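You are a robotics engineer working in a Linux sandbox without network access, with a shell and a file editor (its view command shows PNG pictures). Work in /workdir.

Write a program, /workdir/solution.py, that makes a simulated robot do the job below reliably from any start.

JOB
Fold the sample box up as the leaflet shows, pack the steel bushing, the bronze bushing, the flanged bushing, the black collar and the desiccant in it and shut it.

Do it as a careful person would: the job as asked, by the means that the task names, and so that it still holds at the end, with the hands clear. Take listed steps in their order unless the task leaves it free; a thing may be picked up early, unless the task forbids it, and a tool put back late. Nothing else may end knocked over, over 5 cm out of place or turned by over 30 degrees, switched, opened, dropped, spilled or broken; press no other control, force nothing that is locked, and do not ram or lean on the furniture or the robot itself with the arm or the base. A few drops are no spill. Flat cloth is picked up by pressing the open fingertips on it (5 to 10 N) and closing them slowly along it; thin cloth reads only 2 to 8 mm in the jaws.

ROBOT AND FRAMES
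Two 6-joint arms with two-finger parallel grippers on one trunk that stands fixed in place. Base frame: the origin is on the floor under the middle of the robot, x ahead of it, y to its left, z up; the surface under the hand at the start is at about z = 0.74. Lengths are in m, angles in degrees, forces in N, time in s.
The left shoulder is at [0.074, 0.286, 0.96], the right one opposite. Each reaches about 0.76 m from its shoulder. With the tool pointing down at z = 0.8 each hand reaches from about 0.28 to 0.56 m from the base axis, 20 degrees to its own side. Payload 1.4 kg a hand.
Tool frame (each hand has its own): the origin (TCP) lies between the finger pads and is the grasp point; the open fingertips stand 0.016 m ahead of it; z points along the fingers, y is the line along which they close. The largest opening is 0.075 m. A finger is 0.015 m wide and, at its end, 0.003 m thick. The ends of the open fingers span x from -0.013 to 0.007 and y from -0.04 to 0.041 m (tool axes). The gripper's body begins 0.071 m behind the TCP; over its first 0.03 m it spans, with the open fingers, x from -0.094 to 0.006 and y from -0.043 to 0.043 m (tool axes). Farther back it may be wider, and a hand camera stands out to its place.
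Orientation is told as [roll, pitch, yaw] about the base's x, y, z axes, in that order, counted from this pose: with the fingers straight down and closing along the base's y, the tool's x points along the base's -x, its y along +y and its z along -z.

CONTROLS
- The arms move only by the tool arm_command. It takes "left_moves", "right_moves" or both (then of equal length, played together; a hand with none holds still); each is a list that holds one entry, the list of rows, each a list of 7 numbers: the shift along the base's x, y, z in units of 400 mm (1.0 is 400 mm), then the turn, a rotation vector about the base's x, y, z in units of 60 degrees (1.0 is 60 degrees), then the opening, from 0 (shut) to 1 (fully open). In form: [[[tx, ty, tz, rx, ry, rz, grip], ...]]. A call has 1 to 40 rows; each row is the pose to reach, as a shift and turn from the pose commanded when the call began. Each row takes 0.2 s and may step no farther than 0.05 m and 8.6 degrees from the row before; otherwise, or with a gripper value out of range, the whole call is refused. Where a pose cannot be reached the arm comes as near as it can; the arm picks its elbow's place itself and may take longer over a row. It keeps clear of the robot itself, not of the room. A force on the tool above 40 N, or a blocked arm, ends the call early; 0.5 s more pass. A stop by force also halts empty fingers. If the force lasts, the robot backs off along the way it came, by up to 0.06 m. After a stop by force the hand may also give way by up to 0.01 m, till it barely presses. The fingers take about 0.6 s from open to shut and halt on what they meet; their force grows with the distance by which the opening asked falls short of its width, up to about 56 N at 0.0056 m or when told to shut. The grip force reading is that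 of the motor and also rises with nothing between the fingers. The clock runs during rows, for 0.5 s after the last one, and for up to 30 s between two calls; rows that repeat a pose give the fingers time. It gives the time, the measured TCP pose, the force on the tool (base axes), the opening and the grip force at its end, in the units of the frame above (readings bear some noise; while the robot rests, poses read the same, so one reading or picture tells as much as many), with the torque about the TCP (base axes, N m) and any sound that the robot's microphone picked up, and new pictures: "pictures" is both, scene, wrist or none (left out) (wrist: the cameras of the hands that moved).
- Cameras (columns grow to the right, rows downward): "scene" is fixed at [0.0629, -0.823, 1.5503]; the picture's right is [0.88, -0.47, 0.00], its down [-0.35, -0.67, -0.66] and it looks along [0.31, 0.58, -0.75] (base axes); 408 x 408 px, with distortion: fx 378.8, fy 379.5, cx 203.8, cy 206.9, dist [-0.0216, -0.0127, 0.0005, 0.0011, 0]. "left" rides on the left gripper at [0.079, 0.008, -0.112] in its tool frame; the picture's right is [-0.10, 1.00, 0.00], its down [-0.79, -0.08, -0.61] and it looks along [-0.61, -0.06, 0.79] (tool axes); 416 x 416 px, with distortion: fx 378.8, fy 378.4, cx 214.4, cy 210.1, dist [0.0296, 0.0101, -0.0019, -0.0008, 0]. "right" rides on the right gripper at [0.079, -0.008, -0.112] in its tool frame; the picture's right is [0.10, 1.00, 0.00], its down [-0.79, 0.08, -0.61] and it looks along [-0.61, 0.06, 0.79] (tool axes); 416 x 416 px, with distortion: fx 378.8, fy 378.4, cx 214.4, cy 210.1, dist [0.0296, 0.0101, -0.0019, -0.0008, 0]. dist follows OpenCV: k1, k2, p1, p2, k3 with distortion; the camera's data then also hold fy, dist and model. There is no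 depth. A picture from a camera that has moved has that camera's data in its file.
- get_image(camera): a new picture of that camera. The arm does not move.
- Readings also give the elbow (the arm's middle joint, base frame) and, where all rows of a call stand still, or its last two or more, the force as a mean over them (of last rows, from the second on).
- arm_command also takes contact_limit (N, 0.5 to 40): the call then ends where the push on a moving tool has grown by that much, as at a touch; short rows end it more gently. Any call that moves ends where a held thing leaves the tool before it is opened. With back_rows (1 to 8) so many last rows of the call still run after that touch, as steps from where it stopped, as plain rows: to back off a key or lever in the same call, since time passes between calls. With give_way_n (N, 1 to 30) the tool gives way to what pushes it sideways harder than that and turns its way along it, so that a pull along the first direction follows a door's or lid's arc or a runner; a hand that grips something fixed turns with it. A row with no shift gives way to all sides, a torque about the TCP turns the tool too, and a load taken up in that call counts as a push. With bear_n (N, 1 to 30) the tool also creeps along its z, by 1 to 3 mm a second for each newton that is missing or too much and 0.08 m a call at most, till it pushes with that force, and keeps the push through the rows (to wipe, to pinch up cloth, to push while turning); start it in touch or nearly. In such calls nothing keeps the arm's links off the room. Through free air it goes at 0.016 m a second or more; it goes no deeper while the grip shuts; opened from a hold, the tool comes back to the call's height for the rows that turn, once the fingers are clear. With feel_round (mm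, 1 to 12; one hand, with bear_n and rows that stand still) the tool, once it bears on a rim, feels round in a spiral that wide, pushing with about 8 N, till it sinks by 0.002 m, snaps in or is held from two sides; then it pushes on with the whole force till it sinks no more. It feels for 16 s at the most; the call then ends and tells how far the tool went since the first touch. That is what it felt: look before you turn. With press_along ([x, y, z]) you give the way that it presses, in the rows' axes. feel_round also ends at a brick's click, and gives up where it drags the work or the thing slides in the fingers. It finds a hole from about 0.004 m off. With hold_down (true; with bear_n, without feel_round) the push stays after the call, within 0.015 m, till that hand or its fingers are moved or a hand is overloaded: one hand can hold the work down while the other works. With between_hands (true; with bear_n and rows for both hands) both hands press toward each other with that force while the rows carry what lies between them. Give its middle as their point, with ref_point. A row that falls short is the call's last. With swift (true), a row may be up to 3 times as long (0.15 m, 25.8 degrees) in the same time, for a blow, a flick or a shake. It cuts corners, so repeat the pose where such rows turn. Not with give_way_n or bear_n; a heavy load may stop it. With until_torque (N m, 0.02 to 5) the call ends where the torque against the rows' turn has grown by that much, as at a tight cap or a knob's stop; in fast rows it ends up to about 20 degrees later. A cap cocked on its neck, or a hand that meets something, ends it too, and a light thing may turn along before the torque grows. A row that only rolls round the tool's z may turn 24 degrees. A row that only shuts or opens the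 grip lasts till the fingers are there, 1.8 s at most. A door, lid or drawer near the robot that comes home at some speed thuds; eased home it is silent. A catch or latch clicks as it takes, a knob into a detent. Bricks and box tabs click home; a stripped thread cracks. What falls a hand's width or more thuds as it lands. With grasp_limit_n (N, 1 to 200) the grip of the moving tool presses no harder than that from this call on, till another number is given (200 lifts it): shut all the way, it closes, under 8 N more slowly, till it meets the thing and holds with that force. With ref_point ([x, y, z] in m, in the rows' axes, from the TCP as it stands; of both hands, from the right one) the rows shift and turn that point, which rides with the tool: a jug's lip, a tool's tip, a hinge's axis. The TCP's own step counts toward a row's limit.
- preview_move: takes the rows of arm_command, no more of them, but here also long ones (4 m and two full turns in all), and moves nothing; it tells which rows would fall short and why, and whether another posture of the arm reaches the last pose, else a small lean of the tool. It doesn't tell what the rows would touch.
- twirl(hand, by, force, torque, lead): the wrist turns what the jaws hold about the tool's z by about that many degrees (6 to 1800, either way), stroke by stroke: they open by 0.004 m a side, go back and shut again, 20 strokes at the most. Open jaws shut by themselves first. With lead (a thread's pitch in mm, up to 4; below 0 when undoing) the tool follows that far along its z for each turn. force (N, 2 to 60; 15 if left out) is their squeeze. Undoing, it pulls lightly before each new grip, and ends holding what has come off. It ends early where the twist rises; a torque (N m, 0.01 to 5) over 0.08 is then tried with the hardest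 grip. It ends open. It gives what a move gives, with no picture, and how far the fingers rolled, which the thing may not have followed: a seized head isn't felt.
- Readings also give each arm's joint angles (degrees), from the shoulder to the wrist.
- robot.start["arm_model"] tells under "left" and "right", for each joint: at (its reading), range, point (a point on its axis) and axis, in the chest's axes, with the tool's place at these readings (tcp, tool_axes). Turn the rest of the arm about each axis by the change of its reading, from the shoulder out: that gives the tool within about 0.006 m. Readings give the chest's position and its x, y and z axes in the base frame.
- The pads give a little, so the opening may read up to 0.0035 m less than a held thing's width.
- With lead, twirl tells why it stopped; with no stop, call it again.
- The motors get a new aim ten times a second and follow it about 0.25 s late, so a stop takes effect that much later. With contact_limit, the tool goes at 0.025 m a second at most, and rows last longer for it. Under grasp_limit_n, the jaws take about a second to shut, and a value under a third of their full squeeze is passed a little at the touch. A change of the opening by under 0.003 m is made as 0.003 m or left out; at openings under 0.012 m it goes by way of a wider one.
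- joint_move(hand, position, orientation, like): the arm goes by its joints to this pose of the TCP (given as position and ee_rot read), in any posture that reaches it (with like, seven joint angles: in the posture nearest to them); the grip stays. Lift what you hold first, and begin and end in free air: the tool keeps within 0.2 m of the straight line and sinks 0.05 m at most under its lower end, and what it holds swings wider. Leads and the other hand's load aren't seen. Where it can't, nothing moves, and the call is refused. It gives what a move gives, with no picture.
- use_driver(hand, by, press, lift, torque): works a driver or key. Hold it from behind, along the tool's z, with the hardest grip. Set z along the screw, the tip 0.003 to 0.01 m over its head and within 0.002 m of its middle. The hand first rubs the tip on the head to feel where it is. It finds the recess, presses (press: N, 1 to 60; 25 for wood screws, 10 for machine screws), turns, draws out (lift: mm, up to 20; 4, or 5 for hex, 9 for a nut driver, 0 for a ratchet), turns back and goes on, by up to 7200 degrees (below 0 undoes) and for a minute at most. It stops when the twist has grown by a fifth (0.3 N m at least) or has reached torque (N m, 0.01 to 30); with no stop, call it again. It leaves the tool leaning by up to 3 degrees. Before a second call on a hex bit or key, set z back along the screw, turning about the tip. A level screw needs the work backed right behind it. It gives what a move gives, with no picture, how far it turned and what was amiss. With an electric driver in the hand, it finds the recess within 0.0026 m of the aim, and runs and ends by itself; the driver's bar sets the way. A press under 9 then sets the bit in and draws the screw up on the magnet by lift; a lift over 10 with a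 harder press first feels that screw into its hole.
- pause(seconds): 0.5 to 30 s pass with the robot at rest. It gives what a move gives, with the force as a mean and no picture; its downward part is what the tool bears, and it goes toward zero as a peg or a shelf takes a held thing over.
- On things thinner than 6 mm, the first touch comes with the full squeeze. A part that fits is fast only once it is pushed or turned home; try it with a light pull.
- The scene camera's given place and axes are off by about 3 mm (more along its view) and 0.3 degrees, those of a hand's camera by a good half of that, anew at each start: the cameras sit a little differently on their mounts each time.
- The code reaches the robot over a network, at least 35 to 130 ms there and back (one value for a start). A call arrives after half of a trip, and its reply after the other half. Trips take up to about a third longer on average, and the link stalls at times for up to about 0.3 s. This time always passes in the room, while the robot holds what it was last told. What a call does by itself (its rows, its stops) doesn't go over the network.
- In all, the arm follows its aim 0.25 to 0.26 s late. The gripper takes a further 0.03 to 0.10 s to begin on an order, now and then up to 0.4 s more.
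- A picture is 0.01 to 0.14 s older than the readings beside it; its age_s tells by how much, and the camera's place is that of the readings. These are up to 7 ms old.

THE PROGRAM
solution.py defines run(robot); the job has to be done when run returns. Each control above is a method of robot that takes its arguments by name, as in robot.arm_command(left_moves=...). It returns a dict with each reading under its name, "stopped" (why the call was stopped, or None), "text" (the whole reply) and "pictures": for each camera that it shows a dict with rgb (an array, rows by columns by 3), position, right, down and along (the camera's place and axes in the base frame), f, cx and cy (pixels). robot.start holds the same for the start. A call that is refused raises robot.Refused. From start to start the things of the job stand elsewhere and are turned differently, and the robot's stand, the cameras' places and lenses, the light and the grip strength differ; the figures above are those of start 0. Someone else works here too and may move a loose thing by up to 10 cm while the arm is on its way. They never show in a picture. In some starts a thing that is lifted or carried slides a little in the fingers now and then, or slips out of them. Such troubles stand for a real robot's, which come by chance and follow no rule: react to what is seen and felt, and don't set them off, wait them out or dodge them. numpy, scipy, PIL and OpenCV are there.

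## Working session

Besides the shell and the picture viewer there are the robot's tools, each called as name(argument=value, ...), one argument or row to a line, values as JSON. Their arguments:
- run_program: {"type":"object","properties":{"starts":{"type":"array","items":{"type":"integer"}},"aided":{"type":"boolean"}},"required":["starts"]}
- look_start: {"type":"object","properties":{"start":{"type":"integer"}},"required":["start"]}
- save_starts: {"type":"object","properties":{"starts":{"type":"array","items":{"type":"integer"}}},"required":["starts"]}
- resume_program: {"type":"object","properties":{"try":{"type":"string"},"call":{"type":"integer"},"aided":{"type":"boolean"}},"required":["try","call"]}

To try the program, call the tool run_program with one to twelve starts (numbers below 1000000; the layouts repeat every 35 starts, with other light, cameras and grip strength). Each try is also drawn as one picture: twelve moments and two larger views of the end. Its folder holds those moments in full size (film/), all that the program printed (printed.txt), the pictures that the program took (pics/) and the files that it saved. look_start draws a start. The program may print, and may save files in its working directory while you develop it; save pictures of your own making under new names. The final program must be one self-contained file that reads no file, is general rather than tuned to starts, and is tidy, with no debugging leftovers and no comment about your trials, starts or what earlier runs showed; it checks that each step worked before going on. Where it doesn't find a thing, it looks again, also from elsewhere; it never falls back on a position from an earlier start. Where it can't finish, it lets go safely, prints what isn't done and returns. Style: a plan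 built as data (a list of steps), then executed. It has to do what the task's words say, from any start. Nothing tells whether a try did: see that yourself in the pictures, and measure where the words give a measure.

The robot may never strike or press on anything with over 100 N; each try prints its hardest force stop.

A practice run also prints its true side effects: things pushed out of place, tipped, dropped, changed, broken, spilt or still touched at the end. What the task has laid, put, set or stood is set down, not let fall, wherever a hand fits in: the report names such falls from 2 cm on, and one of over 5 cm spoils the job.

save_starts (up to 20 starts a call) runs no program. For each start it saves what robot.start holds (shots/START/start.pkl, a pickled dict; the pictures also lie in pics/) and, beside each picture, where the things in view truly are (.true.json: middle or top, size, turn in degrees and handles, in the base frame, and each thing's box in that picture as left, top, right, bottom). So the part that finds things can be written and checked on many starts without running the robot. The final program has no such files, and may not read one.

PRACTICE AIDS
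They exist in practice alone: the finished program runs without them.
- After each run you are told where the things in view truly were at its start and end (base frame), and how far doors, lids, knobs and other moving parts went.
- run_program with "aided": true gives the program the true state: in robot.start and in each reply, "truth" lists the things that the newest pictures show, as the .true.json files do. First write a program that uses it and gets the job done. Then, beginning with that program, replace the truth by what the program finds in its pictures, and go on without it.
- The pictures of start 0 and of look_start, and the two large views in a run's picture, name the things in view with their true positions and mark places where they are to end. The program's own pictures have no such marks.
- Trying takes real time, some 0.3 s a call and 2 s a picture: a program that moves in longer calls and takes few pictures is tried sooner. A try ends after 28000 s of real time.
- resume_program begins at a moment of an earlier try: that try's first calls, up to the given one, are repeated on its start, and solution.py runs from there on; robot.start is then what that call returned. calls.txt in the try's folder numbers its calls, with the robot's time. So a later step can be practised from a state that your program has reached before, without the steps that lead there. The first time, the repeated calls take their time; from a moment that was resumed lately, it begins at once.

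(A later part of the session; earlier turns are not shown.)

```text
truly, at the start (base frame, m): sample box middle [0.44, -0.05, 0.741], turned 172.0 degrees; steel bushing middle [0.452, 0.182, 0.75], turned -140.0 degrees; sample box inside top [0.439, -0.052, 0.743], turned 172.0 degrees; bronze bushing middle [0.378, 0.263, 0.75], turned -98.0 degrees; flanged bushing middle [0.555, 0.175, 0.75], turned 108.0 degrees; desiccant middle [0.618, 0.286, 0.75], turned -32.0 degrees; sample box right side middle [0.321, -0.034, 0.741], turned to 0.0 degrees (shut 90.0, open 0.0); sample box right front ear middle [0.336, 0.073, 0.741], turned to -0.0 degrees (shut 90.0, open 0.0); sample box right back ear middle [0.306, -0.137, 0.741], turned to 0.0 degrees (shut 90.0, open 0.0); sample box front wall middle [0.454, 0.054, 0.741], turned to -0.0 degrees (shut 90.0, open 0.0); sample box back wall middle [0.425, -0.155, 0.741], turned to -0.0 degrees (shut 90.0, open 0.0); sample box wall top middle [0.458, 0.081, 0.741], turned to -0.0 degrees (shut 90.0, open 0.0); sample box inner wall middle [0.462, 0.107, 0.741], turned to 0.0 degrees (shut 90.0, open 0.0); sample box right lid wing middle [0.302, -0.241, 0.741], turned to 0.0 degrees (shut 90.0, open 0.0); sample box lid middle [0.411, -0.254, 0.741], turned to 0.0 degrees (shut 90.0, open 0.0); sample box left side middle [0.559, -0.067, 0.741], turned to 0.0 degrees (shut 90.0, open 0.0)
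truly, at the end (base frame, m): sample box middle [0.405, -0.235, 0.741], turned -179.0 degrees; bronze bushing middle [0.456, -0.211, 0.753], turned 179.0 degrees; flanged bushing middle [0.429, -0.267, 0.753], turned -71.0 degrees; desiccant middle [0.354, -0.208, 0.753], turned -120.0 degrees; sample box right back ear middle [0.336, -0.314, 0.765], turned to 90.0 degrees (shut 90.0, open 0.0); sample box back wall middle [0.406, -0.317, 0.765], turned to 88.7 degrees (shut 90.0, open 0.0); sample box right lid wing middle [0.313, -0.24, 0.767], turned to 87.7 degrees (shut 90.0, open 0.0); sample box right side middle [0.309, -0.236, 0.765], turned to 89.6 degrees (shut 90.0, open 0.0); sample box lid middle [0.405, -0.241, 0.785], turned to 93.7 degrees (shut 90.0, open 0.0); sample box left back ear middle [0.476, -0.313, 0.765], turned to 90.0 degrees (shut 90.0, open 0.0); sample box wall top middle [0.404, -0.157, 0.789], turned to 84.4 degrees (shut 90.0, open 0.0); sample box left lid wing middle [0.498, -0.238, 0.767], turned to 87.7 degrees (shut 90.0, open 0.0); sample box left side middle [0.502, -0.234, 0.765], turned to 89.6 degrees (shut 90.0, open 0.0); sample box inner wall middle [0.405, -0.161, 0.766], turned to 94.7 degrees (shut 90.0, open 0.0); sample box front wall middle [0.404, -0.153, 0.765], turned to 89.4 degrees (shut 90.0, open 0.0)
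truly, parts that move: sample box right side turns from 90 (shut) to 0 (open) degrees: 0 at the start, 0 to 142 on the way, 89.6 at the end; sample box right front ear turns from 90 (shut) to 0 (open) degrees: -0 at the start, -16.9 to 138.9 on the way, 89.6 at the end; sample box right back ear turns from 90 (shut) to 0 (open) degrees: 0 at the start, -16.8 to 139.3 on the way, 90 at the end; sample box front wall turns from 90 (shut) to 0 (open) degrees: -0 at the start, -0.6 to 90.6 on the way, 89.4 at the end; sample box back wall turns from 90 (shut) to 0 (open) degrees: -0 at the start, -0.7 to 90.5 on the way, 88.7 at the end; sample box wall top turns from 90 (shut) to 0 (open) degrees: -0 at the start, -0.1 to 90.4 on the way, 84.4 at the end; sample box inner wall turns from 90 (shut) to 0 (open) degrees: 0 at the start, -1.2 to 122.7 on the way, 94.7 at the end; sample box right lid wing turns from 90 (shut) to 0 (open) degrees: 0 at the start, 0 to 145.7 on the way, 87.7 at the end

start 124: the program ran to its end; ended at 2748 s after 1037 calls; force stops 1, the hardest at 40 N; side effects: none; picture: runs/123_start124/film.png
truly, at the start (base frame, m): sample box middle [0.468, -0.227, 0.741], turned 177.0 degrees; steel bushing middle [0.631, -0.086, 0.75], turned -84.0 degrees; sample box inside top [0.468, -0.229, 0.743], turned 177.0 degrees; bronze bushing middle [0.466, 0.159, 0.75], turned 41.0 degrees; black collar middle [0.419, 0.027, 0.748], turned -126.0 degrees; desiccant middle [0.701, 0.061, 0.75], turned -10.0 degrees; sample box right side middle [0.348, -0.221, 0.741], turned to 0.0 degrees (shut 90.0, open 0.0); sample box right front ear middle [0.354, -0.114, 0.741], turned to -0.0 degrees (shut 90.0, open 0.0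); sample box front wall middle [0.473, -0.122, 0.741], turned to -0.0 degrees (shut 90.0, open 0.0); sample box right back ear middle [0.343, -0.326, 0.741], turned to 0.0 degrees (shut 90.0, open 0.0); sample box wall top middle [0.475, -0.095, 0.741], turned to -0.0 degrees (shut 90.0, open 0.0); sample box inner wall middle [0.476, -0.069, 0.741], turned to 0.0 degrees (shut 90.0, open 0.0); sample box back wall middle [0.463, -0.332, 0.741], turned to -0.0 degrees (shut 90.0, open 0.0); sample box left side middle [0.588, -0.233, 0.741], turned to 0.0 degrees (shut 90.0, open 0.0); sample box right lid wing middle [0.347, -0.43, 0.741], turned to 0.0 degrees (shut 90.0, open 0.0); sample box left front ear middle [0.593, -0.126, 0.741], turned to -0.0 degrees (shut 90.0, open 0.0)
truly, at the end (base frame, m): sample box right back ear middle [0.324, -0.31, 0.765], turned to 89.5 degrees (shut 90.0, open 0.0); sample box back wall middle [0.394, -0.313, 0.765], turned to 89.4 degrees (shut 90.0, open 0.0); sample box right lid wing middle [0.301, -0.235, 0.767], turned to 87.8 degrees (shut 90.0, open 0.0); sample box right side middle [0.297, -0.232, 0.765], turned to 89.8 degrees (shut 90.0, open 0.0); sample box lid middle [0.394, -0.237, 0.785], turned to 93.1 degrees (shut 90.0, open 0.0); sample box wall top middle [0.393, -0.153, 0.788], turned to 94.9 degrees (shut 90.0, open 0.0); sample box left side middle [0.49, -0.231, 0.765], turned to 89.8 degrees (shut 90.0, open 0.0); sample box inner wall middle [0.393, -0.157, 0.765], turned to 84.2 degrees (shut 90.0, open 0.0); sample box front wall middle [0.393, -0.15, 0.765], turned to 89.4 degrees (shut 90.0, open 0.0)
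truly, parts that move: sample box right side turns from 90 (shut) to 0 (open) degrees: 0 at the start, 0 to 143.3 on the way, 89.8 at the end; sample box right front ear turns from 90 (shut) to 0 (open) degrees: -0 at the start, -20.2 to 139.3 on the way, 89.6 at the end; sample box front wall turns from 90 (shut) to 0 (open) degrees: -0 at the start, -0.2 to 91 on the way, 89.4 at the end; sample box right back ear turns from 90 (shut) to 0 (open) degrees: 0 at the start, -20.2 to 139.2 on the way, 89.5 at the end; sample box wall top turns from 90 (shut) to 0 (open) degrees: -0 at the start, -0.1 to 154.8 on the way, 94.9 at the end; sample box inner wall turns from 90 (shut) to 0 (open) degrees: 0 at the start, -3.9 to 107.7 on the way, 84.2 at the end; sample box back wall turns from 90 (shut) to 0 (open) degrees: -0 at the start, -0.7 to 89.4 on the way, 89.4 at the end; sample box left side turns from 90 (shut) to 0 (open) degrees: 0 at the start, 0 to 141.3 on the way, 89.8 at the end

start 125: the program ran to its end; ended at 2894 s after 1072 calls; force stops 1, the hardest at 40 N; side effects: none; picture: runs/123_start125/film.png
truly, at the start (base frame, m): sample box middle [0.46, -0.153, 0.741], turned -176.0 degrees; steel bushing middle [0.611, 0.099, 0.75], turned 146.0 degrees; sample box inside top [0.46, -0.155, 0.743], turned -176.0 degrees; bronze bushing middle [0.511, 0.14, 0.75], turned 70.0 degrees; flanged bushing middle [0.377, 0.09, 0.75], turned -8.0 degrees; black collar middle [0.595, 0.229, 0.748], turned -148.0 degrees; desiccant middle [0.718, 0.209, 0.75], turned 60.0 degrees; sample box right side middle [0.34, -0.161, 0.741], turned to 0.0 degrees (shut 90.0, open 0.0); sample box right front ear middle [0.333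, -0.054, 0.741], turned to -0.0 degrees (shut 90.0, open 0.0); sample box right back ear middle [0.348, -0.266, 0.741], turned to 0.0 degrees (shut 90.0, open 0.0); sample box front wall middle [0.453, -0.048, 0.741], turned to -0.0 degrees (shut 90.0, open 0.0); sample box wall top middle [0.451, -0.021, 0.741], turned to -0.0 degrees (shut 90.0, open 0.0); sample box inner wall middle [0.449, 0.005, 0.741], turned to 0.0 degrees (shut 90.0, open 0.0); sample box back wall middle [0.468, -0.258, 0.741], turned to -0.0 degrees (shut 90.0, open 0.0); sample box right lid wing middle [0.365, -0.368, 0.741], turned to 0.0 degrees (shut 90.0, open 0.0); sample box left side middle [0.58, -0.144, 0.741], turned to 0.0 degrees (shut 90.0, open 0.0)
truly, at the end (base frame, m): sample box middle [0.388, -0.227, 0.741], turned 178.0 degrees; desiccant middle [0.338, -0.196, 0.753], turned -23.0 degrees; sample box right back ear middle [0.316, -0.302, 0.765], turned to 90.4 degrees (shut 90.0, open 0.0); sample box back wall middle [0.386, -0.308, 0.765], turned to 89.2 degrees (shut 90.0, open 0.0); sample box lid middle [0.388, -0.232, 0.785], turned to 93.3 degrees (shut 90.0, open 0.0); sample box right lid wing middle [0.296, -0.227, 0.767], turned to 87.7 degrees (shut 90.0, open 0.0); sample box left back ear middle [0.456, -0.307, 0.765], turned to 90.4 degrees (shut 90.0, open 0.0); sample box right side middle [0.292, -0.223, 0.765], turned to 89.5 degrees (shut 90.0, open 0.0); sample box left lid wing middle [0.481, -0.233, 0.767], turned to 87.7 degrees (shut 90.0, open 0.0); sample box left side middle [0.485, -0.23, 0.765], turned to 89.5 degrees (shut 90.0, open 0.0); sample box wall top middle [0.391, -0.148, 0.789], turned to 88.2 degrees (shut 90.0, open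 0.0); sample box inner wall middle [0.391, -0.152, 0.766], turned to 91.0 degrees (shut 90.0, open 0.0); sample box front wall middle [0.391, -0.145, 0.765], turned to 89.4 degrees (shut 90.0, open 0.0)
truly, parts that move: sample box right side turns from 90 (shut) to 0 (open) degrees: 0 at the start, 0 to 144.9 on the way, 89.5 at the end; sample box right front ear turns from 90 (shut) to 0 (open) degrees: -0 at the start, -24.6 to 139.5 on the way, 89.6 at the end; sample box right back ear turns from 90 (shut) to 0 (open) degrees: 0 at the start, -24.5 to 138.7 on the way, 90.4 at the end; sample box front wall turns from 90 (shut) to 0 (open) degrees: -0 at the start, -2.1 to 90.6 on the way, 89.4 at the end; sample box wall top turns from 90 (shut) to 0 (open) degrees: -0 at the start, -0.1 to 90.4 on the way, 88.2 at the end; sample box inner wall turns from 90 (shut) to 0 (open) degrees: 0 at the start, -0.1 to 124.3 on the way, 91 at the end; sample box back wall turns from 90 (shut) to 0 (open) degrees: -0 at the start, -0.8 to 90 on the way, 89.2 at the end; sample box right lid wing turns from 90 (shut) to 0 (open) degrees: 0 at the start, 0 to 146.6 on the way, 87.7 at the end

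start 126: the program ran to its end; ended at 2668 s after 1022 calls; force stops 1, the hardest at 40 N; side effects: none; picture: runs/123_start126/film.png
truly, at the start (base frame, m): sample box middle [0.487, -0.2, 0.741], turned -147.0 degrees; steel bushing middle [0.583, 0.24, 0.75], turned 11.0 degrees; sample box inside top [0.488, -0.201, 0.743], turned -147.0 degrees; bronze bushing middle [0.426, 0.132, 0.75], turned 131.0 degrees; flanged bushing middle [0.671, 0.137, 0.75], turned 107.0 degrees; black collar middle [0.513, 0.091, 0.748], turned -44.0 degrees; desiccant middle [0.652, 0.06, 0.75], turned -52.0 degrees; sample box right front ear middle [0.328, -0.174, 0.741], turned to -0.0 degrees (shut 90.0, open 0.0); sample box inner wall middle [0.401, -0.066, 0.741], turned to 0.0 degrees (shut 90.0, open 0.0); sample box wall top middle [0.415, -0.088, 0.741], turned to -0.0 degrees (shut 90.0, open 0.0); sample box front wall middle [0.43, -0.111, 0.741], turned to -0.0 degrees (shut 90.0, open 0.0); sample box right side middle [0.386, -0.265, 0.741], turned to 0.0 degrees (shut 90.0, open 0.0); sample box left front ear middle [0.53, -0.044, 0.741], turned to -0.0 degrees (shut 90.0, open 0.0); sample box right back ear middle [0.442, -0.352, 0.741], turned to 0.0 degrees (shut 90.0, open 0.0); sample box left side middle [0.588, -0.135, 0.741], turned to 0.0 degrees (shut 90.0, open 0.0); sample box back wall middle [0.544, -0.288, 0.741], turned to -0.0 degrees (shut 90.0, open 0.0)
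truly, at the end (base frame, m): sample box middle [0.387, -0.231, 0.741], turned 177.0 degrees; desiccant middle [0.342, -0.201, 0.753], turned -122.0 degrees; sample box right back ear middle [0.312, -0.306, 0.765], turned to 89.6 degrees (shut 90.0, open 0.0); sample box back wall middle [0.382, -0.313, 0.765], turned to 89.8 degrees (shut 90.0, open 0.0); sample box lid middle [0.387, -0.237, 0.785], turned to 92.7 degrees (shut 90.0, open 0.0); sample box left back ear middle [0.453, -0.314, 0.765], turned to 89.6 degrees (shut 90.0, open 0.0); sample box right lid wing middle [0.294, -0.229, 0.767], turned to 87.7 degrees (shut 90.0, open 0.0); sample box right side middle [0.291, -0.226, 0.765], turned to 89.5 degrees (shut 90.0, open 0.0); sample box left lid wing middle [0.48, -0.24, 0.767], turned to 87.7 degrees (shut 90.0, open 0.0); sample box left side middle [0.484, -0.237, 0.765], turned to 89.5 degrees (shut 90.0, open 0.0); sample box wall top middle [0.392, -0.153, 0.789], turned to 87.8 degrees (shut 90.0, open 0.0); sample box front wall middle [0.392, -0.15, 0.765], turned to 89.4 degrees (shut 90.0, open 0.0)
truly, parts that move: sample box right front ear turns from 90 (shut) to 0 (open) degrees: -0 at the start, -14.6 to 139.8 on the way, 89.6 at the end; sample box inner wall turns from 90 (shut) to 0 (open) degrees: 0 at the start, -0.9 to 123 on the way, 91.3 at the end; sample box wall top turns from 90 (shut) to 0 (open) degrees: -0 at the start, -0.1 to 89.8 on the way, 87.8 at the end; sample box front wall turns from 90 (shut) to 0 (open) degrees: -0 at the start, -0.7 to 90.6 on the way, 89.4 at the end; sample box right side turns from 90 (shut) to 0 (open) degrees: 0 at the start, 0 to 141.5 on the way, 89.5 at the end; sample box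 left front ear turns from 90 (shut) to 0 (open) degrees: -0 at the start, -10.5 to 139.2 on the way, 89.6 at the end; sample box right back ear turns from 90 (shut) to 0 (open) degrees: 0 at the start, -14.5 to 138.9 on the way, 89.6 at the end; sample box left side turns from 90 (shut) to 0 (open) degrees: 0 at the start, 0 to 141.1 on the way, 89.5 at the end

start 127: the program ran to its end; ended at 2884 s after 1100 calls; force stops 0; side effects: none; picture: runs/123_start127/film.png
truly, at the start (base frame, m): sample box middle [0.459, -0.203, 0.741], turned 166.0 degrees; steel bushing middle [0.482, 0.165, 0.75], turned 91.0 degrees; sample box inside top [0.459, -0.205, 0.743], turned 166.0 degrees; bronze bushing middle [0.364, 0.097, 0.75], turned 167.0 degrees; flanged bushing middle [0.574, 0.156, 0.75], turned -53.0 degrees; black collar middle [0.452, 0.012, 0.748], turned -61.0 degrees; desiccant middle [0.584, 0.071, 0.75], turned 62.0 degrees; sample box right side middle [0.342, -0.175, 0.741], turned to 0.0 degrees (shut 90.0, open 0.0); sample box right front ear middle [0.368, -0.07, 0.741], turned to -0.0 degrees (shut 90.0, open 0.0); sample box right back ear middle [0.318, -0.276, 0.741], turned to 0.0 degrees (shut 90.0, open 0.0); sample box front wall middle [0.484, -0.101, 0.741], turned to -0.0 degrees (shut 90.0, open 0.0); sample box wall top middle [0.49, -0.075, 0.741], turned to -0.0 degrees (shut 90.0, open 0.0); sample box inner wall middle [0.497, -0.049, 0.741], turned to 0.0 degrees (shut 90.0, open 0.0); sample box back wall middle [0.434, -0.305, 0.741], turned to -0.0 degrees (shut 90.0, open 0.0); sample box right lid wing middle [0.303, -0.379, 0.741], turned to 0.0 degrees (shut 90.0, open 0.0); sample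 box left side middle [0.576, -0.232, 0.741], turned to 0.0 degrees (shut 90.0, open 0.0)
truly, at the end (base frame, m): sample box middle [0.404, -0.228, 0.741], turned 177.0 degrees; steel bushing middle [0.407, -0.201, 0.753], turned 16.0 degrees; bronze bushing middle [0.462, -0.207, 0.753], turned 34.0 degrees; flanged bushing middle [0.425, -0.261, 0.753], turned -144.0 degrees; desiccant middle [0.354, -0.197, 0.753], turned -8.0 degrees; sample box right back ear middle [0.33, -0.302, 0.765], turned to 89.5 degrees (shut 90.0, open 0.0); sample box back wall middle [0.4, -0.31, 0.765], turned to 89.5 degrees (shut 90.0, open 0.0); sample box right lid wing middle [0.312, -0.226, 0.767], turned to 87.8 degrees (shut 90.0, open 0.0); sample box right side middle [0.308, -0.222, 0.765], turned to 89.8 degrees (shut 90.0, open 0.0); sample box lid middle [0.404, -0.233, 0.785], turned to 92.9 degrees (shut 90.0, open 0.0); sample box left back ear middle [0.47, -0.31, 0.765], turned to 89.5 degrees (shut 90.0, open 0.0); sample box left lid wing middle [0.497, -0.236, 0.767], turned to 87.8 degrees (shut 90.0, open 0.0); sample box left side middle [0.501, -0.234, 0.765], turned to 89.8 degrees (shut 90.0, open 0.0); sample box wall top middle [0.409, -0.15, 0.788], turned to 94.9 degrees (shut 90.0, open 0.0); sample box inner wall middle [0.409, -0.153, 0.765], turned to 84.2 degrees (shut 90.0, open 0.0); sample box front wall middle [0.409, -0.146, 0.765], turned to 89.4 degrees (shut 90.0, open 0.0)
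truly, parts that move: sample box right side turns from 90 (shut) to 0 (open) degrees: 0 at the start, 0 to 142.8 on the way, 89.8 at the end; sample box right front ear turns from 90 (shut) to 0 (open) degrees: -0 at the start, -19 to 139.2 on the way, 89.6 at the end; sample box right back ear turns from 90 (shut) to 0 (open) degrees: 0 at the start, -18.9 to 138.7 on the way, 89.5 at the end; sample box front wall turns from 90 (shut) to 0 (open) degrees: -0 at the start, -0.3 to 90.7 on the way, 89.4 at the end; sample box wall top turns from 90 (shut) to 0 (open) degrees: -0 at the start, -0.1 to 127.4 on the way, 94.9 at the end; sample box inner wall turns from 90 (shut) to 0 (open) degrees: 0 at the start, -0.8 to 109 on the way, 84.2 at the end; sample box back wall turns from 90 (shut) to 0 (open) degrees: -0 at the start, -0.7 to 90.4 on the way, 89.5 at the end; sample box right lid wing turns from 90 (shut) to 0 (open) degrees: 0 at the start, 0 to 145.5 on the way, 87.8 at the end

start 128: the program ran to its end; ended at 2536 s after 955 calls; force stops 1, the hardest at 40 N; side effects: none; picture: runs/123_start128/film.png
truly, at the start (base frame, m): sample box middle [0.421, -0.213, 0.741], turned -176.0 degrees; steel bushing middle [0.528, 0.021, 0.75], turned -137.0 degrees; sample box inside top [0.421, -0.215, 0.743], turned -176.0 degrees; bronze bushing middle [0.587, 0.095, 0.75], turned -80.0 degrees; flanged bushing middle [0.492, 0.191, 0.75], turned -173.0 degrees; black collar middle [0.334, 0.13, 0.748], turned 145.0 degrees; desiccant middle [0.367, 0.018, 0.75], turned 110.0 degrees; sample box right front ear middle [0.294, -0.114, 0.741], turned to -0.0 degrees (shut 90.0, open 0.0); sample box right side middle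 [0.301, -0.221, 0.741], turned to 0.0 degrees (shut 90.0, open 0.0); sample box front wall middle [0.414, -0.108, 0.741], turned to -0.0 degrees (shut 90.0, open 0.0); sample box wall top middle [0.412, -0.081, 0.741], turned to -0.0 degrees (shut 90.0, open 0.0); sample box inner wall middle [0.411, -0.055, 0.741], turned to 0.0 degrees (shut 90.0, open 0.0); sample box right back ear middle [0.308, -0.326, 0.741], turned to 0.0 degrees (shut 90.0, open 0.0); sample box back wall middle [0.428, -0.318, 0.741], turned to -0.0 degrees (shut 90.0, open 0.0); sample box left front ear middle [0.534, -0.098, 0.741], turned to -0.0 degrees (shut 90.0, open 0.0); sample box left side middle [0.541, -0.205, 0.741], turned to 0.0 degrees (shut 90.0, open 0.0)
truly, at the end (base frame, m): flanged bushing middle [0.412, -0.263, 0.753], turned -162.0 degrees; desiccant middle [0.335, -0.206, 0.753], turned 63.0 degrees; sample box right back ear middle [0.316, -0.309, 0.765], turned to 89.6 degrees (shut 90.0, open 0.0); sample box back wall middle [0.386, -0.314, 0.765], turned to 89.7 degrees (shut 90.0, open 0.0); sample box right lid wing middle [0.295, -0.233, 0.767], turned to 87.7 degrees (shut 90.0, open 0.0); sample box lid middle [0.388, -0.238, 0.785], turned to 92.8 degrees (shut 90.0, open 0.0); sample box right side middle [0.291, -0.23, 0.765], turned to 89.5 degrees (shut 90.0, open 0.0); sample box left side middle [0.485, -0.234, 0.765], turned to 89.5 degrees (shut 90.0, open 0.0); sample box wall top middle [0.39, -0.154, 0.788], turned to 92.5 degrees (shut 90.0, open 0.0); sample box inner wall middle [0.39, -0.158, 0.765], turned to 86.6 degrees (shut 90.0, open 0.0)
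truly, parts that move: sample box right front ear turns from 90 (shut) to 0 (open) degrees: -0 at the start, -20.5 to 138.1 on the way, 89.6 at the end; sample box right side turns from 90 (shut) to 0 (open) degrees: 0 at the start, 0 to 143.4 on the way, 89.5 at the end; sample box front wall turns from 90 (shut) to 0 (open) degrees: -0 at the start, -0.9 to 90.6 on the way, 89.4 at the end; sample box wall top turns from 90 (shut) to 0 (open) degrees: -0 at the start, -0.1 to 98.9 on the way, 92.5 at the end; sample box inner wall turns from 90 (shut) to 0 (open) degrees: 0 at the start, -0.1 to 109.3 on the way, 86.6 at the end; sample box right back ear turns from 90 (shut) to 0 (open) degrees: 0 at the start, -20.5 to 138.7 on the way, 89.6 at the end; sample box back wall turns from 90 (shut) to 0 (open) degrees: -0 at the start, -1 to 90.5 on the way, 89.7 at the end; sample box left front ear turns from 90 (shut) to 0 (open) degrees: -0 at the start, -24.1 to 138.6 on the way, 89.6 at the end

start 129: the program ran to its end; ended at 2610 s after 976 calls; force stops 2, the hardest at 40 N; side effects: none; picture: runs/123_start129/film.png
truly, at the start (base frame, m): sample box middle [0.437, -0.227, 0.741], turned 150.0 degrees; steel bushing middle [0.334, 0.055, 0.75], turned 20.0 degrees; sample box inside top [0.437, -0.229, 0.743], turned 150.0 degrees; bronze bushing middle [0.424, 0.124, 0.75], turned -102.0 degrees; flanged bushing middle [0.434, 0.053, 0.75], turned -96.0 degrees; black collar middle [0.525, 0.004, 0.748], turned 130.0 degrees; desiccant middle [0.617, 0.064, 0.75], turned -141.0 degrees; sample box right side middle [0.333, -0.168, 0.741], turned to 0.0 degrees (shut 90.0, open 0.0); sample box right back ear middle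 [0.281, -0.259, 0.741], turned to 0.0 degrees (shut 90.0, open 0.0); sample box back wall middle [0.385, -0.319, 0.741], turned to -0.0 degrees (shut 90.0, open 0.0); sample box right front ear middle [0.387, -0.075, 0.741], turned to -0.0 degrees (shut 90.0, open 0.0); sample box right lid wing middle [0.239, -0.354, 0.741], turned to 0.0 degrees (shut 90.0, open 0.0); sample box front wall middle [0.49, -0.136, 0.741], turned to -0.0 degrees (shut 90.0, open 0.0); sample box lid middle [0.336, -0.406, 0.741], turned to 0.0 degrees (shut 90.0, open 0.0); sample box wall top middle [0.503, -0.113, 0.741], turned to -0.0 degrees (shut 90.0, open 0.0); sample box left side middle [0.542, -0.287, 0.741], turned to 0.0 degrees (shut 90.0, open 0.0)
truly, at the end (base frame, m): sample box middle [0.397, -0.232, 0.741], turned 179.0 degrees; flanged bushing middle [0.417, -0.264, 0.753], turned -124.0 degrees; black collar middle [0.355, -0.262, 0.751], turned 96.0 degrees; desiccant middle [0.344, -0.204, 0.753], turned 153.0 degrees; sample box right back ear middle [0.325, -0.308, 0.765], turned to 89.6 degrees (shut 90.0, open 0.0); sample box back wall middle [0.395, -0.313, 0.765], turned to 89.7 degrees (shut 90.0, open 0.0); sample box right lid wing middle [0.304, -0.232, 0.767], turned to 87.7 degrees (shut 90.0, open 0.0); sample box right side middle [0.3, -0.229, 0.765], turned to 89.5 degrees (shut 90.0, open 0.0); sample box lid middle [0.397, -0.237, 0.785], turned to 92.8 degrees (shut 90.0, open 0.0); sample box left back ear middle [0.465, -0.312, 0.765], turned to 89.6 degrees (shut 90.0, open 0.0); sample box left lid wing middle [0.489, -0.237, 0.767], turned to 87.7 degrees (shut 90.0, open 0.0); sample box left side middle [0.494, -0.234, 0.765],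 turned to 89.5 degrees (shut 90.0, open 0.0); sample box wall top middle [0.399, -0.153, 0.788], turned to 92.7 degrees (shut 90.0, open 0.0); sample box lid flap middle [0.399, -0.161, 0.763], turned to 87.3 degrees (shut 90.0, open 0.0); sample box inner wall middle [0.399, -0.157, 0.765], turned to 86.4 degrees (shut 90.0, open 0.0); sample box front wall middle [0.399, -0.15, 0.765], turned to 89.4 degrees (shut 90.0, open 0.0)
truly, parts that move: sample box right side turns from 90 (shut) to 0 (open) degrees: 0 at the start, 0 to 143.7 on the way, 89.5 at the end; sample box right back ear turns from 90 (shut) to 0 (open) degrees: 0 at the start, -21.4 to 139.5 on the way, 89.6 at the end; sample box back wall turns from 90 (shut) to 0 (open) degrees: -0 at the start, -0.3 to 90.4 on the way, 89.7 at the end; sample box right front ear turns from 90 (shut) to 0 (open) degrees: -0 at the start, -21.5 to 140 on the way, 89.6 at the end; sample box right lid wing turns from 90 (shut) to 0 (open) degrees: 0 at the start, 0 to 144.8 on the way, 87.7 at the end; sample box front wall turns from 90 (shut) to 0 (open) degrees: -0 at the start, -0.3 to 90.8 on the way, 89.4 at the end; sample box lid turns from 90 (shut) to 0 (open) degrees: 0 at the start, -0.3 to 92.8 on the way, 92.8 at the end; sample box wall top turns from 90 (shut) to 0 (open) degrees: -0 at the start, -0 to 102.5 on the way, 92.7 at the end

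start 130: the program ran to its end; ended at 2908 s after 1110 calls; force stops 1, the hardest at 40 N; side effects: none; picture: runs/123_start130/film.png
truly, at the start (base frame, m): sample box middle [0.498, -0.005, 0.741], turned -158.0 degrees; steel bushing middle [0.541, 0.197, 0.75], turned 109.0 degrees; sample box inside top [0.499, -0.006, 0.743], turned -158.0 degrees; bronze bushing middle [0.413, 0.176, 0.75], turned 132.0 degrees; flanged bushing middle [0.415, 0.259, 0.75], turned -87.0 degrees; black collar middle [0.684, 0.044, 0.748], turned 101.0 degrees; desiccant middle [0.496, 0.269, 0.75], turned 180.0 degrees; sample box right side middle [0.387, -0.049, 0.741], turned to 0.0 degrees (shut 90.0, open 0.0); sample box right back ear middle [0.426, -0.146, 0.741], turned to 0.0 degrees (shut 90.0, open 0.0); sample box right front ear middle [0.347, 0.05, 0.741], turned to -0.0 degrees (shut 90.0, open 0.0); sample box back wall middle [0.537, -0.103, 0.741], turned to -0.0 degrees (shut 90.0, open 0.0); sample box front wall middle [0.459, 0.093, 0.741], turned to -0.0 degrees (shut 90.0, open 0.0); sample box right lid wing middle [0.473, -0.239, 0.741], turned to 0.0 degrees (shut 90.0, open 0.0); sample box wall top middle [0.449, 0.118, 0.741], turned to -0.0 degrees (shut 90.0, open 0.0); sample box inner wall middle [0.44, 0.142, 0.741], turned to 0.0 degrees (shut 90.0, open 0.0); sample box lid middle [0.575, -0.195, 0.741], turned to 0.0 degrees (shut 90.0, open 0.0)
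truly, at the end (base frame, m): sample box middle [0.388, -0.225, 0.741], turned 178.0 degrees; steel bushing middle [0.39, -0.2, 0.753], turned -21.0 degrees; bronze bushing middle [0.443, -0.202, 0.753], turned 60.0 degrees; flanged bushing middle [0.405, -0.257, 0.753], turned 172.0 degrees; desiccant middle [0.341, -0.198, 0.753], turned 101.0 degrees; sample box right back ear middle [0.315, -0.301, 0.765], turned to 89.5 degrees (shut 90.0, open 0.0); sample box back wall middle [0.385, -0.307, 0.765], turned to 88.6 degrees (shut 90.0, open 0.0); sample box lid middle [0.388, -0.231, 0.785], turned to 93.9 degrees (shut 90.0, open 0.0); sample box right lid wing middle [0.295, -0.226, 0.767], turned to 87.7 degrees (shut 90.0, open 0.0); sample box right side middle [0.291, -0.222, 0.765], turned to 89.5 degrees (shut 90.0, open 0.0); sample box left side middle [0.484, -0.229, 0.765], turned to 89.5 degrees (shut 90.0, open 0.0); sample box wall top middle [0.391, -0.147, 0.788], turned to 91.8 degrees (shut 90.0, open 0.0); sample box front wall middle [0.391, -0.143, 0.765], turned to 89.4 degrees (shut 90.0, open 0.0)
truly, parts that move: sample box right side turns from 90 (shut) to 0 (open) degrees: 0 at the start, 0 to 144.1 on the way, 89.5 at the end; sample box right back ear turns from 90 (shut) to 0 (open) degrees: 0 at the start, -22.4 to 138.4 on the way, 89.5 at the end; sample box right front ear turns from 90 (shut) to 0 (open) degrees: -0 at the start, -22.5 to 139.6 on the way, 89.6 at the end; sample box back wall turns from 90 (shut) to 0 (open) degrees: -0 at the start, -0.5 to 90.3 on the way, 88.6 at the end; sample box front wall turns from 90 (shut) to 0 (open) degrees: -0 at the start, -0.3 to 90.6 on the way, 89.4 at the end; sample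 box right lid wing turns from 90 (shut) to 0 (open) degrees: 0 at the start, 0 to 149.6 on the way, 87.7 at the end; sample box wall top turns from 90 (shut) to 0 (open) degrees: -0 at the start, -0.1 to 100.2 on the way, 91.8 at the end; sample box inner wall turns from 90 (shut) to 0 (open) degrees: 0 at the start, -1.1 to 110.1 on the way, 87.3 at the end

start 131: the program ran to its end; ended at 2655 s after 1020 calls; force stops 0; side effects: none; picture: runs/123_start131/film.png
truly, at the start (base frame, m): sample box middle [0.453, -0.254, 0.741], turned 166.0 degrees; steel bushing middle [0.442, -0.012, 0.75], turned 172.0 degrees; sample box inside top [0.452, -0.255, 0.743], turned 166.0 degrees; bronze bushing middle [0.574, 0.244, 0.75], turned -103.0 degrees; flanged bushing middle [0.581, 0.027, 0.75], turned -70.0 degrees; black collar middle [0.4, 0.155, 0.748], turned -16.0 degrees; sample box right side middle [0.336, -0.224, 0.741], turned to 0.0 degrees (shut 90.0, open 0.0); sample box right front ear middle [0.362, -0.12, 0.741], turned to -0.0 degrees (shut 90.0, open 0.0); sample box front wall middle [0.478, -0.152, 0.741], turned to -0.0 degrees (shut 90.0, open 0.0); sample box wall top middle [0.485, -0.125, 0.741], turned to -0.0 degrees (shut 90.0, open 0.0); sample box inner wall middle [0.491, -0.1, 0.741], turned to 0.0 degrees (shut 90.0, open 0.0); sample box right back ear middle [0.311, -0.326, 0.741], turned to 0.0 degrees (shut 90.0, open 0.0); sample box back wall middle [0.427, -0.356, 0.741], turned to -0.0 degrees (shut 90.0, open 0.0); sample box left side middle [0.569, -0.283, 0.741], turned to 0.0 degrees (shut 90.0, open 0.0); sample box left front ear middle [0.595, -0.179, 0.741], turned to -0.0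 degrees (shut 90.0, open 0.0); sample box right lid wing middle [0.295, -0.429, 0.741], turned to 0.0 degrees (shut 90.0, open 0.0)
truly, at the end (base frame, m): sample box middle [0.42, -0.231, 0.741], turned -179.0 degrees; steel bushing middle [0.422, -0.204, 0.753], turned 136.0 degrees; sample box inside top [0.42, -0.233, 0.743], turned -179.0 degrees; flanged bushing middle [0.443, -0.258, 0.753], turned -146.0 degrees; desiccant middle [0.37, -0.207, 0.753], turned -80.0 degrees; sample box right back ear middle [0.351, -0.31, 0.765], turned to 89.5 degrees (shut 90.0, open 0.0); sample box back wall middle [0.421, -0.313, 0.765], turned to 88.7 degrees (shut 90.0, open 0.0); sample box right lid wing middle [0.327, -0.236, 0.767], turned to 87.7 degrees (shut 90.0, open 0.0); sample box right side middle [0.323, -0.232, 0.765], turned to 89.5 degrees (shut 90.0, open 0.0); sample box lid middle [0.42, -0.237, 0.785], turned to 93.8 degrees (shut 90.0, open 0.0); sample box wall top middle [0.419, -0.152, 0.788], turned to 92.7 degrees (shut 90.0, open 0.0); sample box left side middle [0.517, -0.23, 0.765], turned to 89.5 degrees (shut 90.0, open 0.0); sample box inner wall middle [0.419, -0.156, 0.765], turned to 86.4 degrees (shut 90.0, open 0.0); sample box front wall middle [0.419, -0.149, 0.765], turned to 89.4 degrees (shut 90.0, open 0.0)
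truly, parts that move: sample box right side turns from 90 (shut) to 0 (open) degrees: 0 at the start, 0 to 143.6 on the way, 89.5 at the end; sample box right front ear turns from 90 (shut) to 0 (open) degrees: -0 at the start, -21.2 to 138.8 on the way, 89.6 at the end; sample box front wall turns from 90 (shut) to 0 (open) degrees: -0 at the start, -0.3 to 90 on the way, 89.4 at the end; sample box wall top turns from 90 (shut) to 0 (open) degrees: -0 at the start, -0 to 105.6 on the way, 92.7 at the end; sample box inner wall turns from 90 (shut) to 0 (open) degrees: 0 at the start, -1.2 to 109.4 on the way, 86.4 at the end; sample box right back ear turns from 90 (shut) to 0 (open) degrees: 0 at the start, -21.2 to 139.3 on the way, 89.5 at the end; sample box back wall turns from 90 (shut) to 0 (open) degrees: -0 at the start, -0.7 to 90.5 on the way, 88.7 at the end; sample box left side turns from 90 (shut) to 0 (open) degrees: 0 at the start, 0 to 140.5 on the way, 89.5 at the end
```

```bash
cd /workdir; wc -c runs/123_start*/printed.txt; cat mont.py; python mont.py m1.png runs/123_start156 runs/123_start151 runs/123_start12[2-5]; python mont.py m2.png runs/123_start12[6-9] runs/123_start13[01]
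```

```text
0 runs/123_start122/printed.txt
0 runs/123_start123/printed.txt
0 runs/123_start124/printed.txt
0 runs/123_start125/printed.txt
0 runs/123_start126/printed.txt
0 runs/123_start127/printed.txt
0 runs/123_start128/printed.txt
0 runs/123_start129/printed.txt
0 runs/123_start130/printed.txt
0 runs/123_start131/printed.txt
0 runs/123_start151/printed.txt
0 runs/123_start156/printed.txt
0 total
import sys,glob,os
from PIL import Image, ImageDraw
n=lambda f:int(os.path.basename(f).split('_')[0])
tiles=[]
for d in sys.argv[2:]:
    calls=[l.split() for l in open(d+'/calls.txt')]
    fs=sorted(glob.glob(d+'/pics/*.png'),key=n)
    off=n(fs[-1])-max(int(c[0]) for c in calls if c[3]=='get_image')
    last_pause=max(int(c[0]) for c in calls if c[3]=='pause')+off
    before=[f for f in fs if n(f)<last_pause]
    tiles+=[(d,f) for f in (before[-4],before[-2])]
W=312
im=Image.new('RGB',(W*4,W*((len(tiles)+3)//4)))
for k,(d,f) in enumerate(tiles):
    t=Image.open(f).convert('RGB').resize((W,W)); ImageDraw.Draw(t).text((3,3),d[-3:]+' '+os.path.basename(f),fill=(255,255,0)); im.paste(t,(k%4*W,k//4*W))
im.save(sys.argv[1])
```

View /workdir/m1.png

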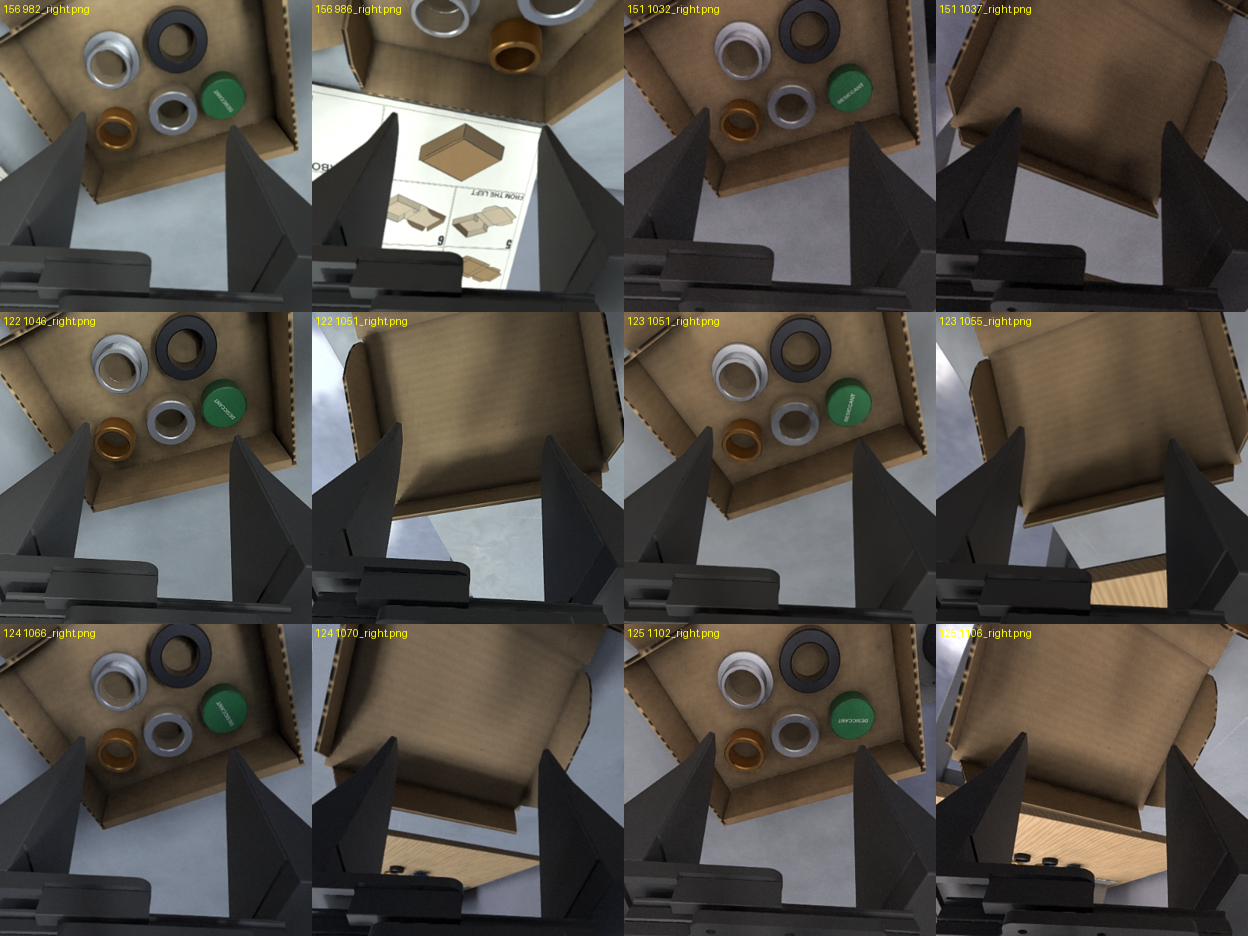

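View /workdir/m2.png

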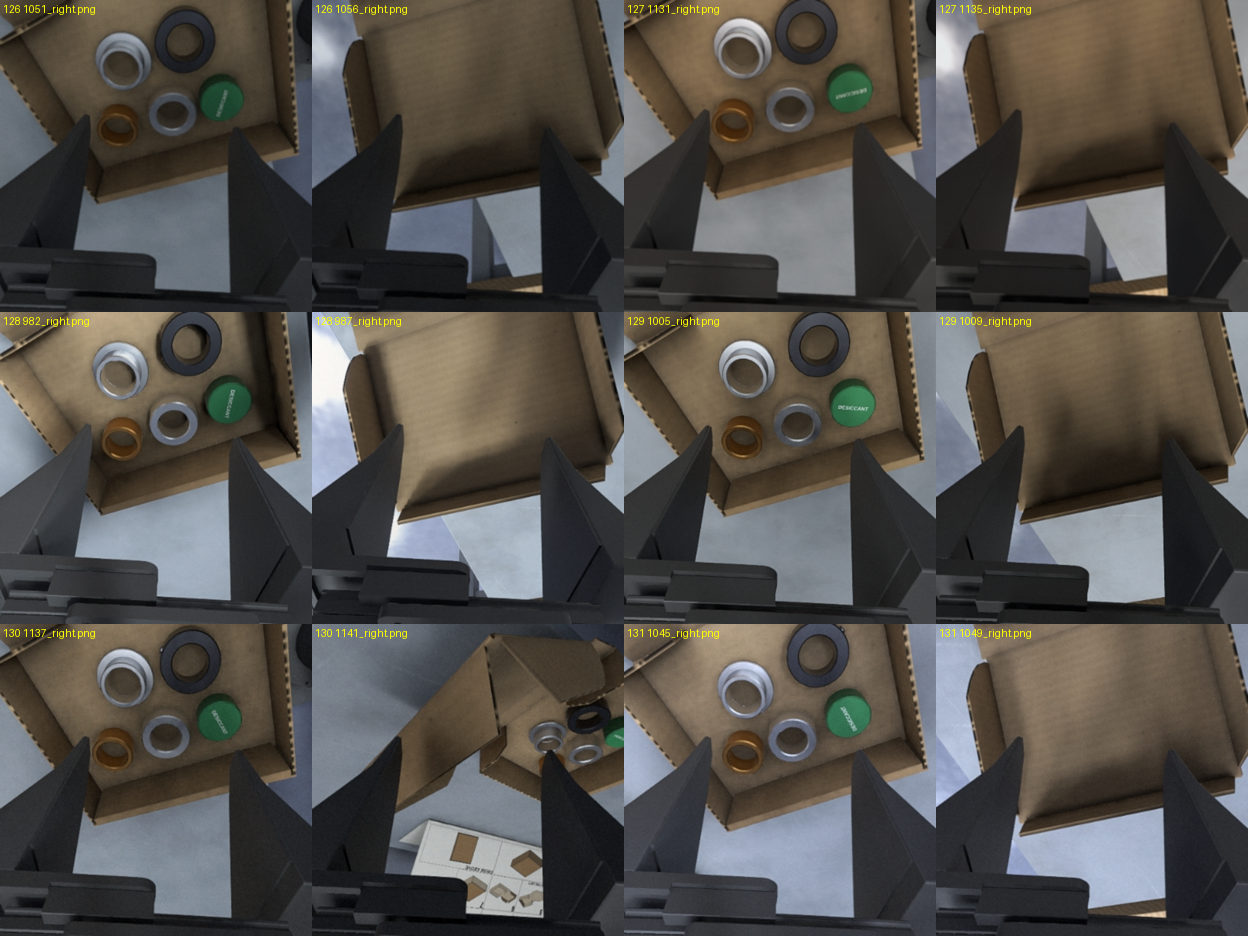

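```bash
cd /workdir; ls runs/123_start156/film; grep -c . runs/123_start156/calls.txt; grep -i -n "click" runs/123_start156/calls.txt | head; sed -n 1,3p runs/123_start156/calls.txt | cut -c1-200
```

```text
00_0s.png
01_58s.png
02_126s.png
03_210s.png
04_341s.png
05_547s.png
06_863s.png
07_1074s.png
08_1330s.png
09_1662s.png
10_2161s.png
11_2534s.png
956
1 0.8 s arm_command
2 1.6 s joint_move
3 3.7 s arm_command
```

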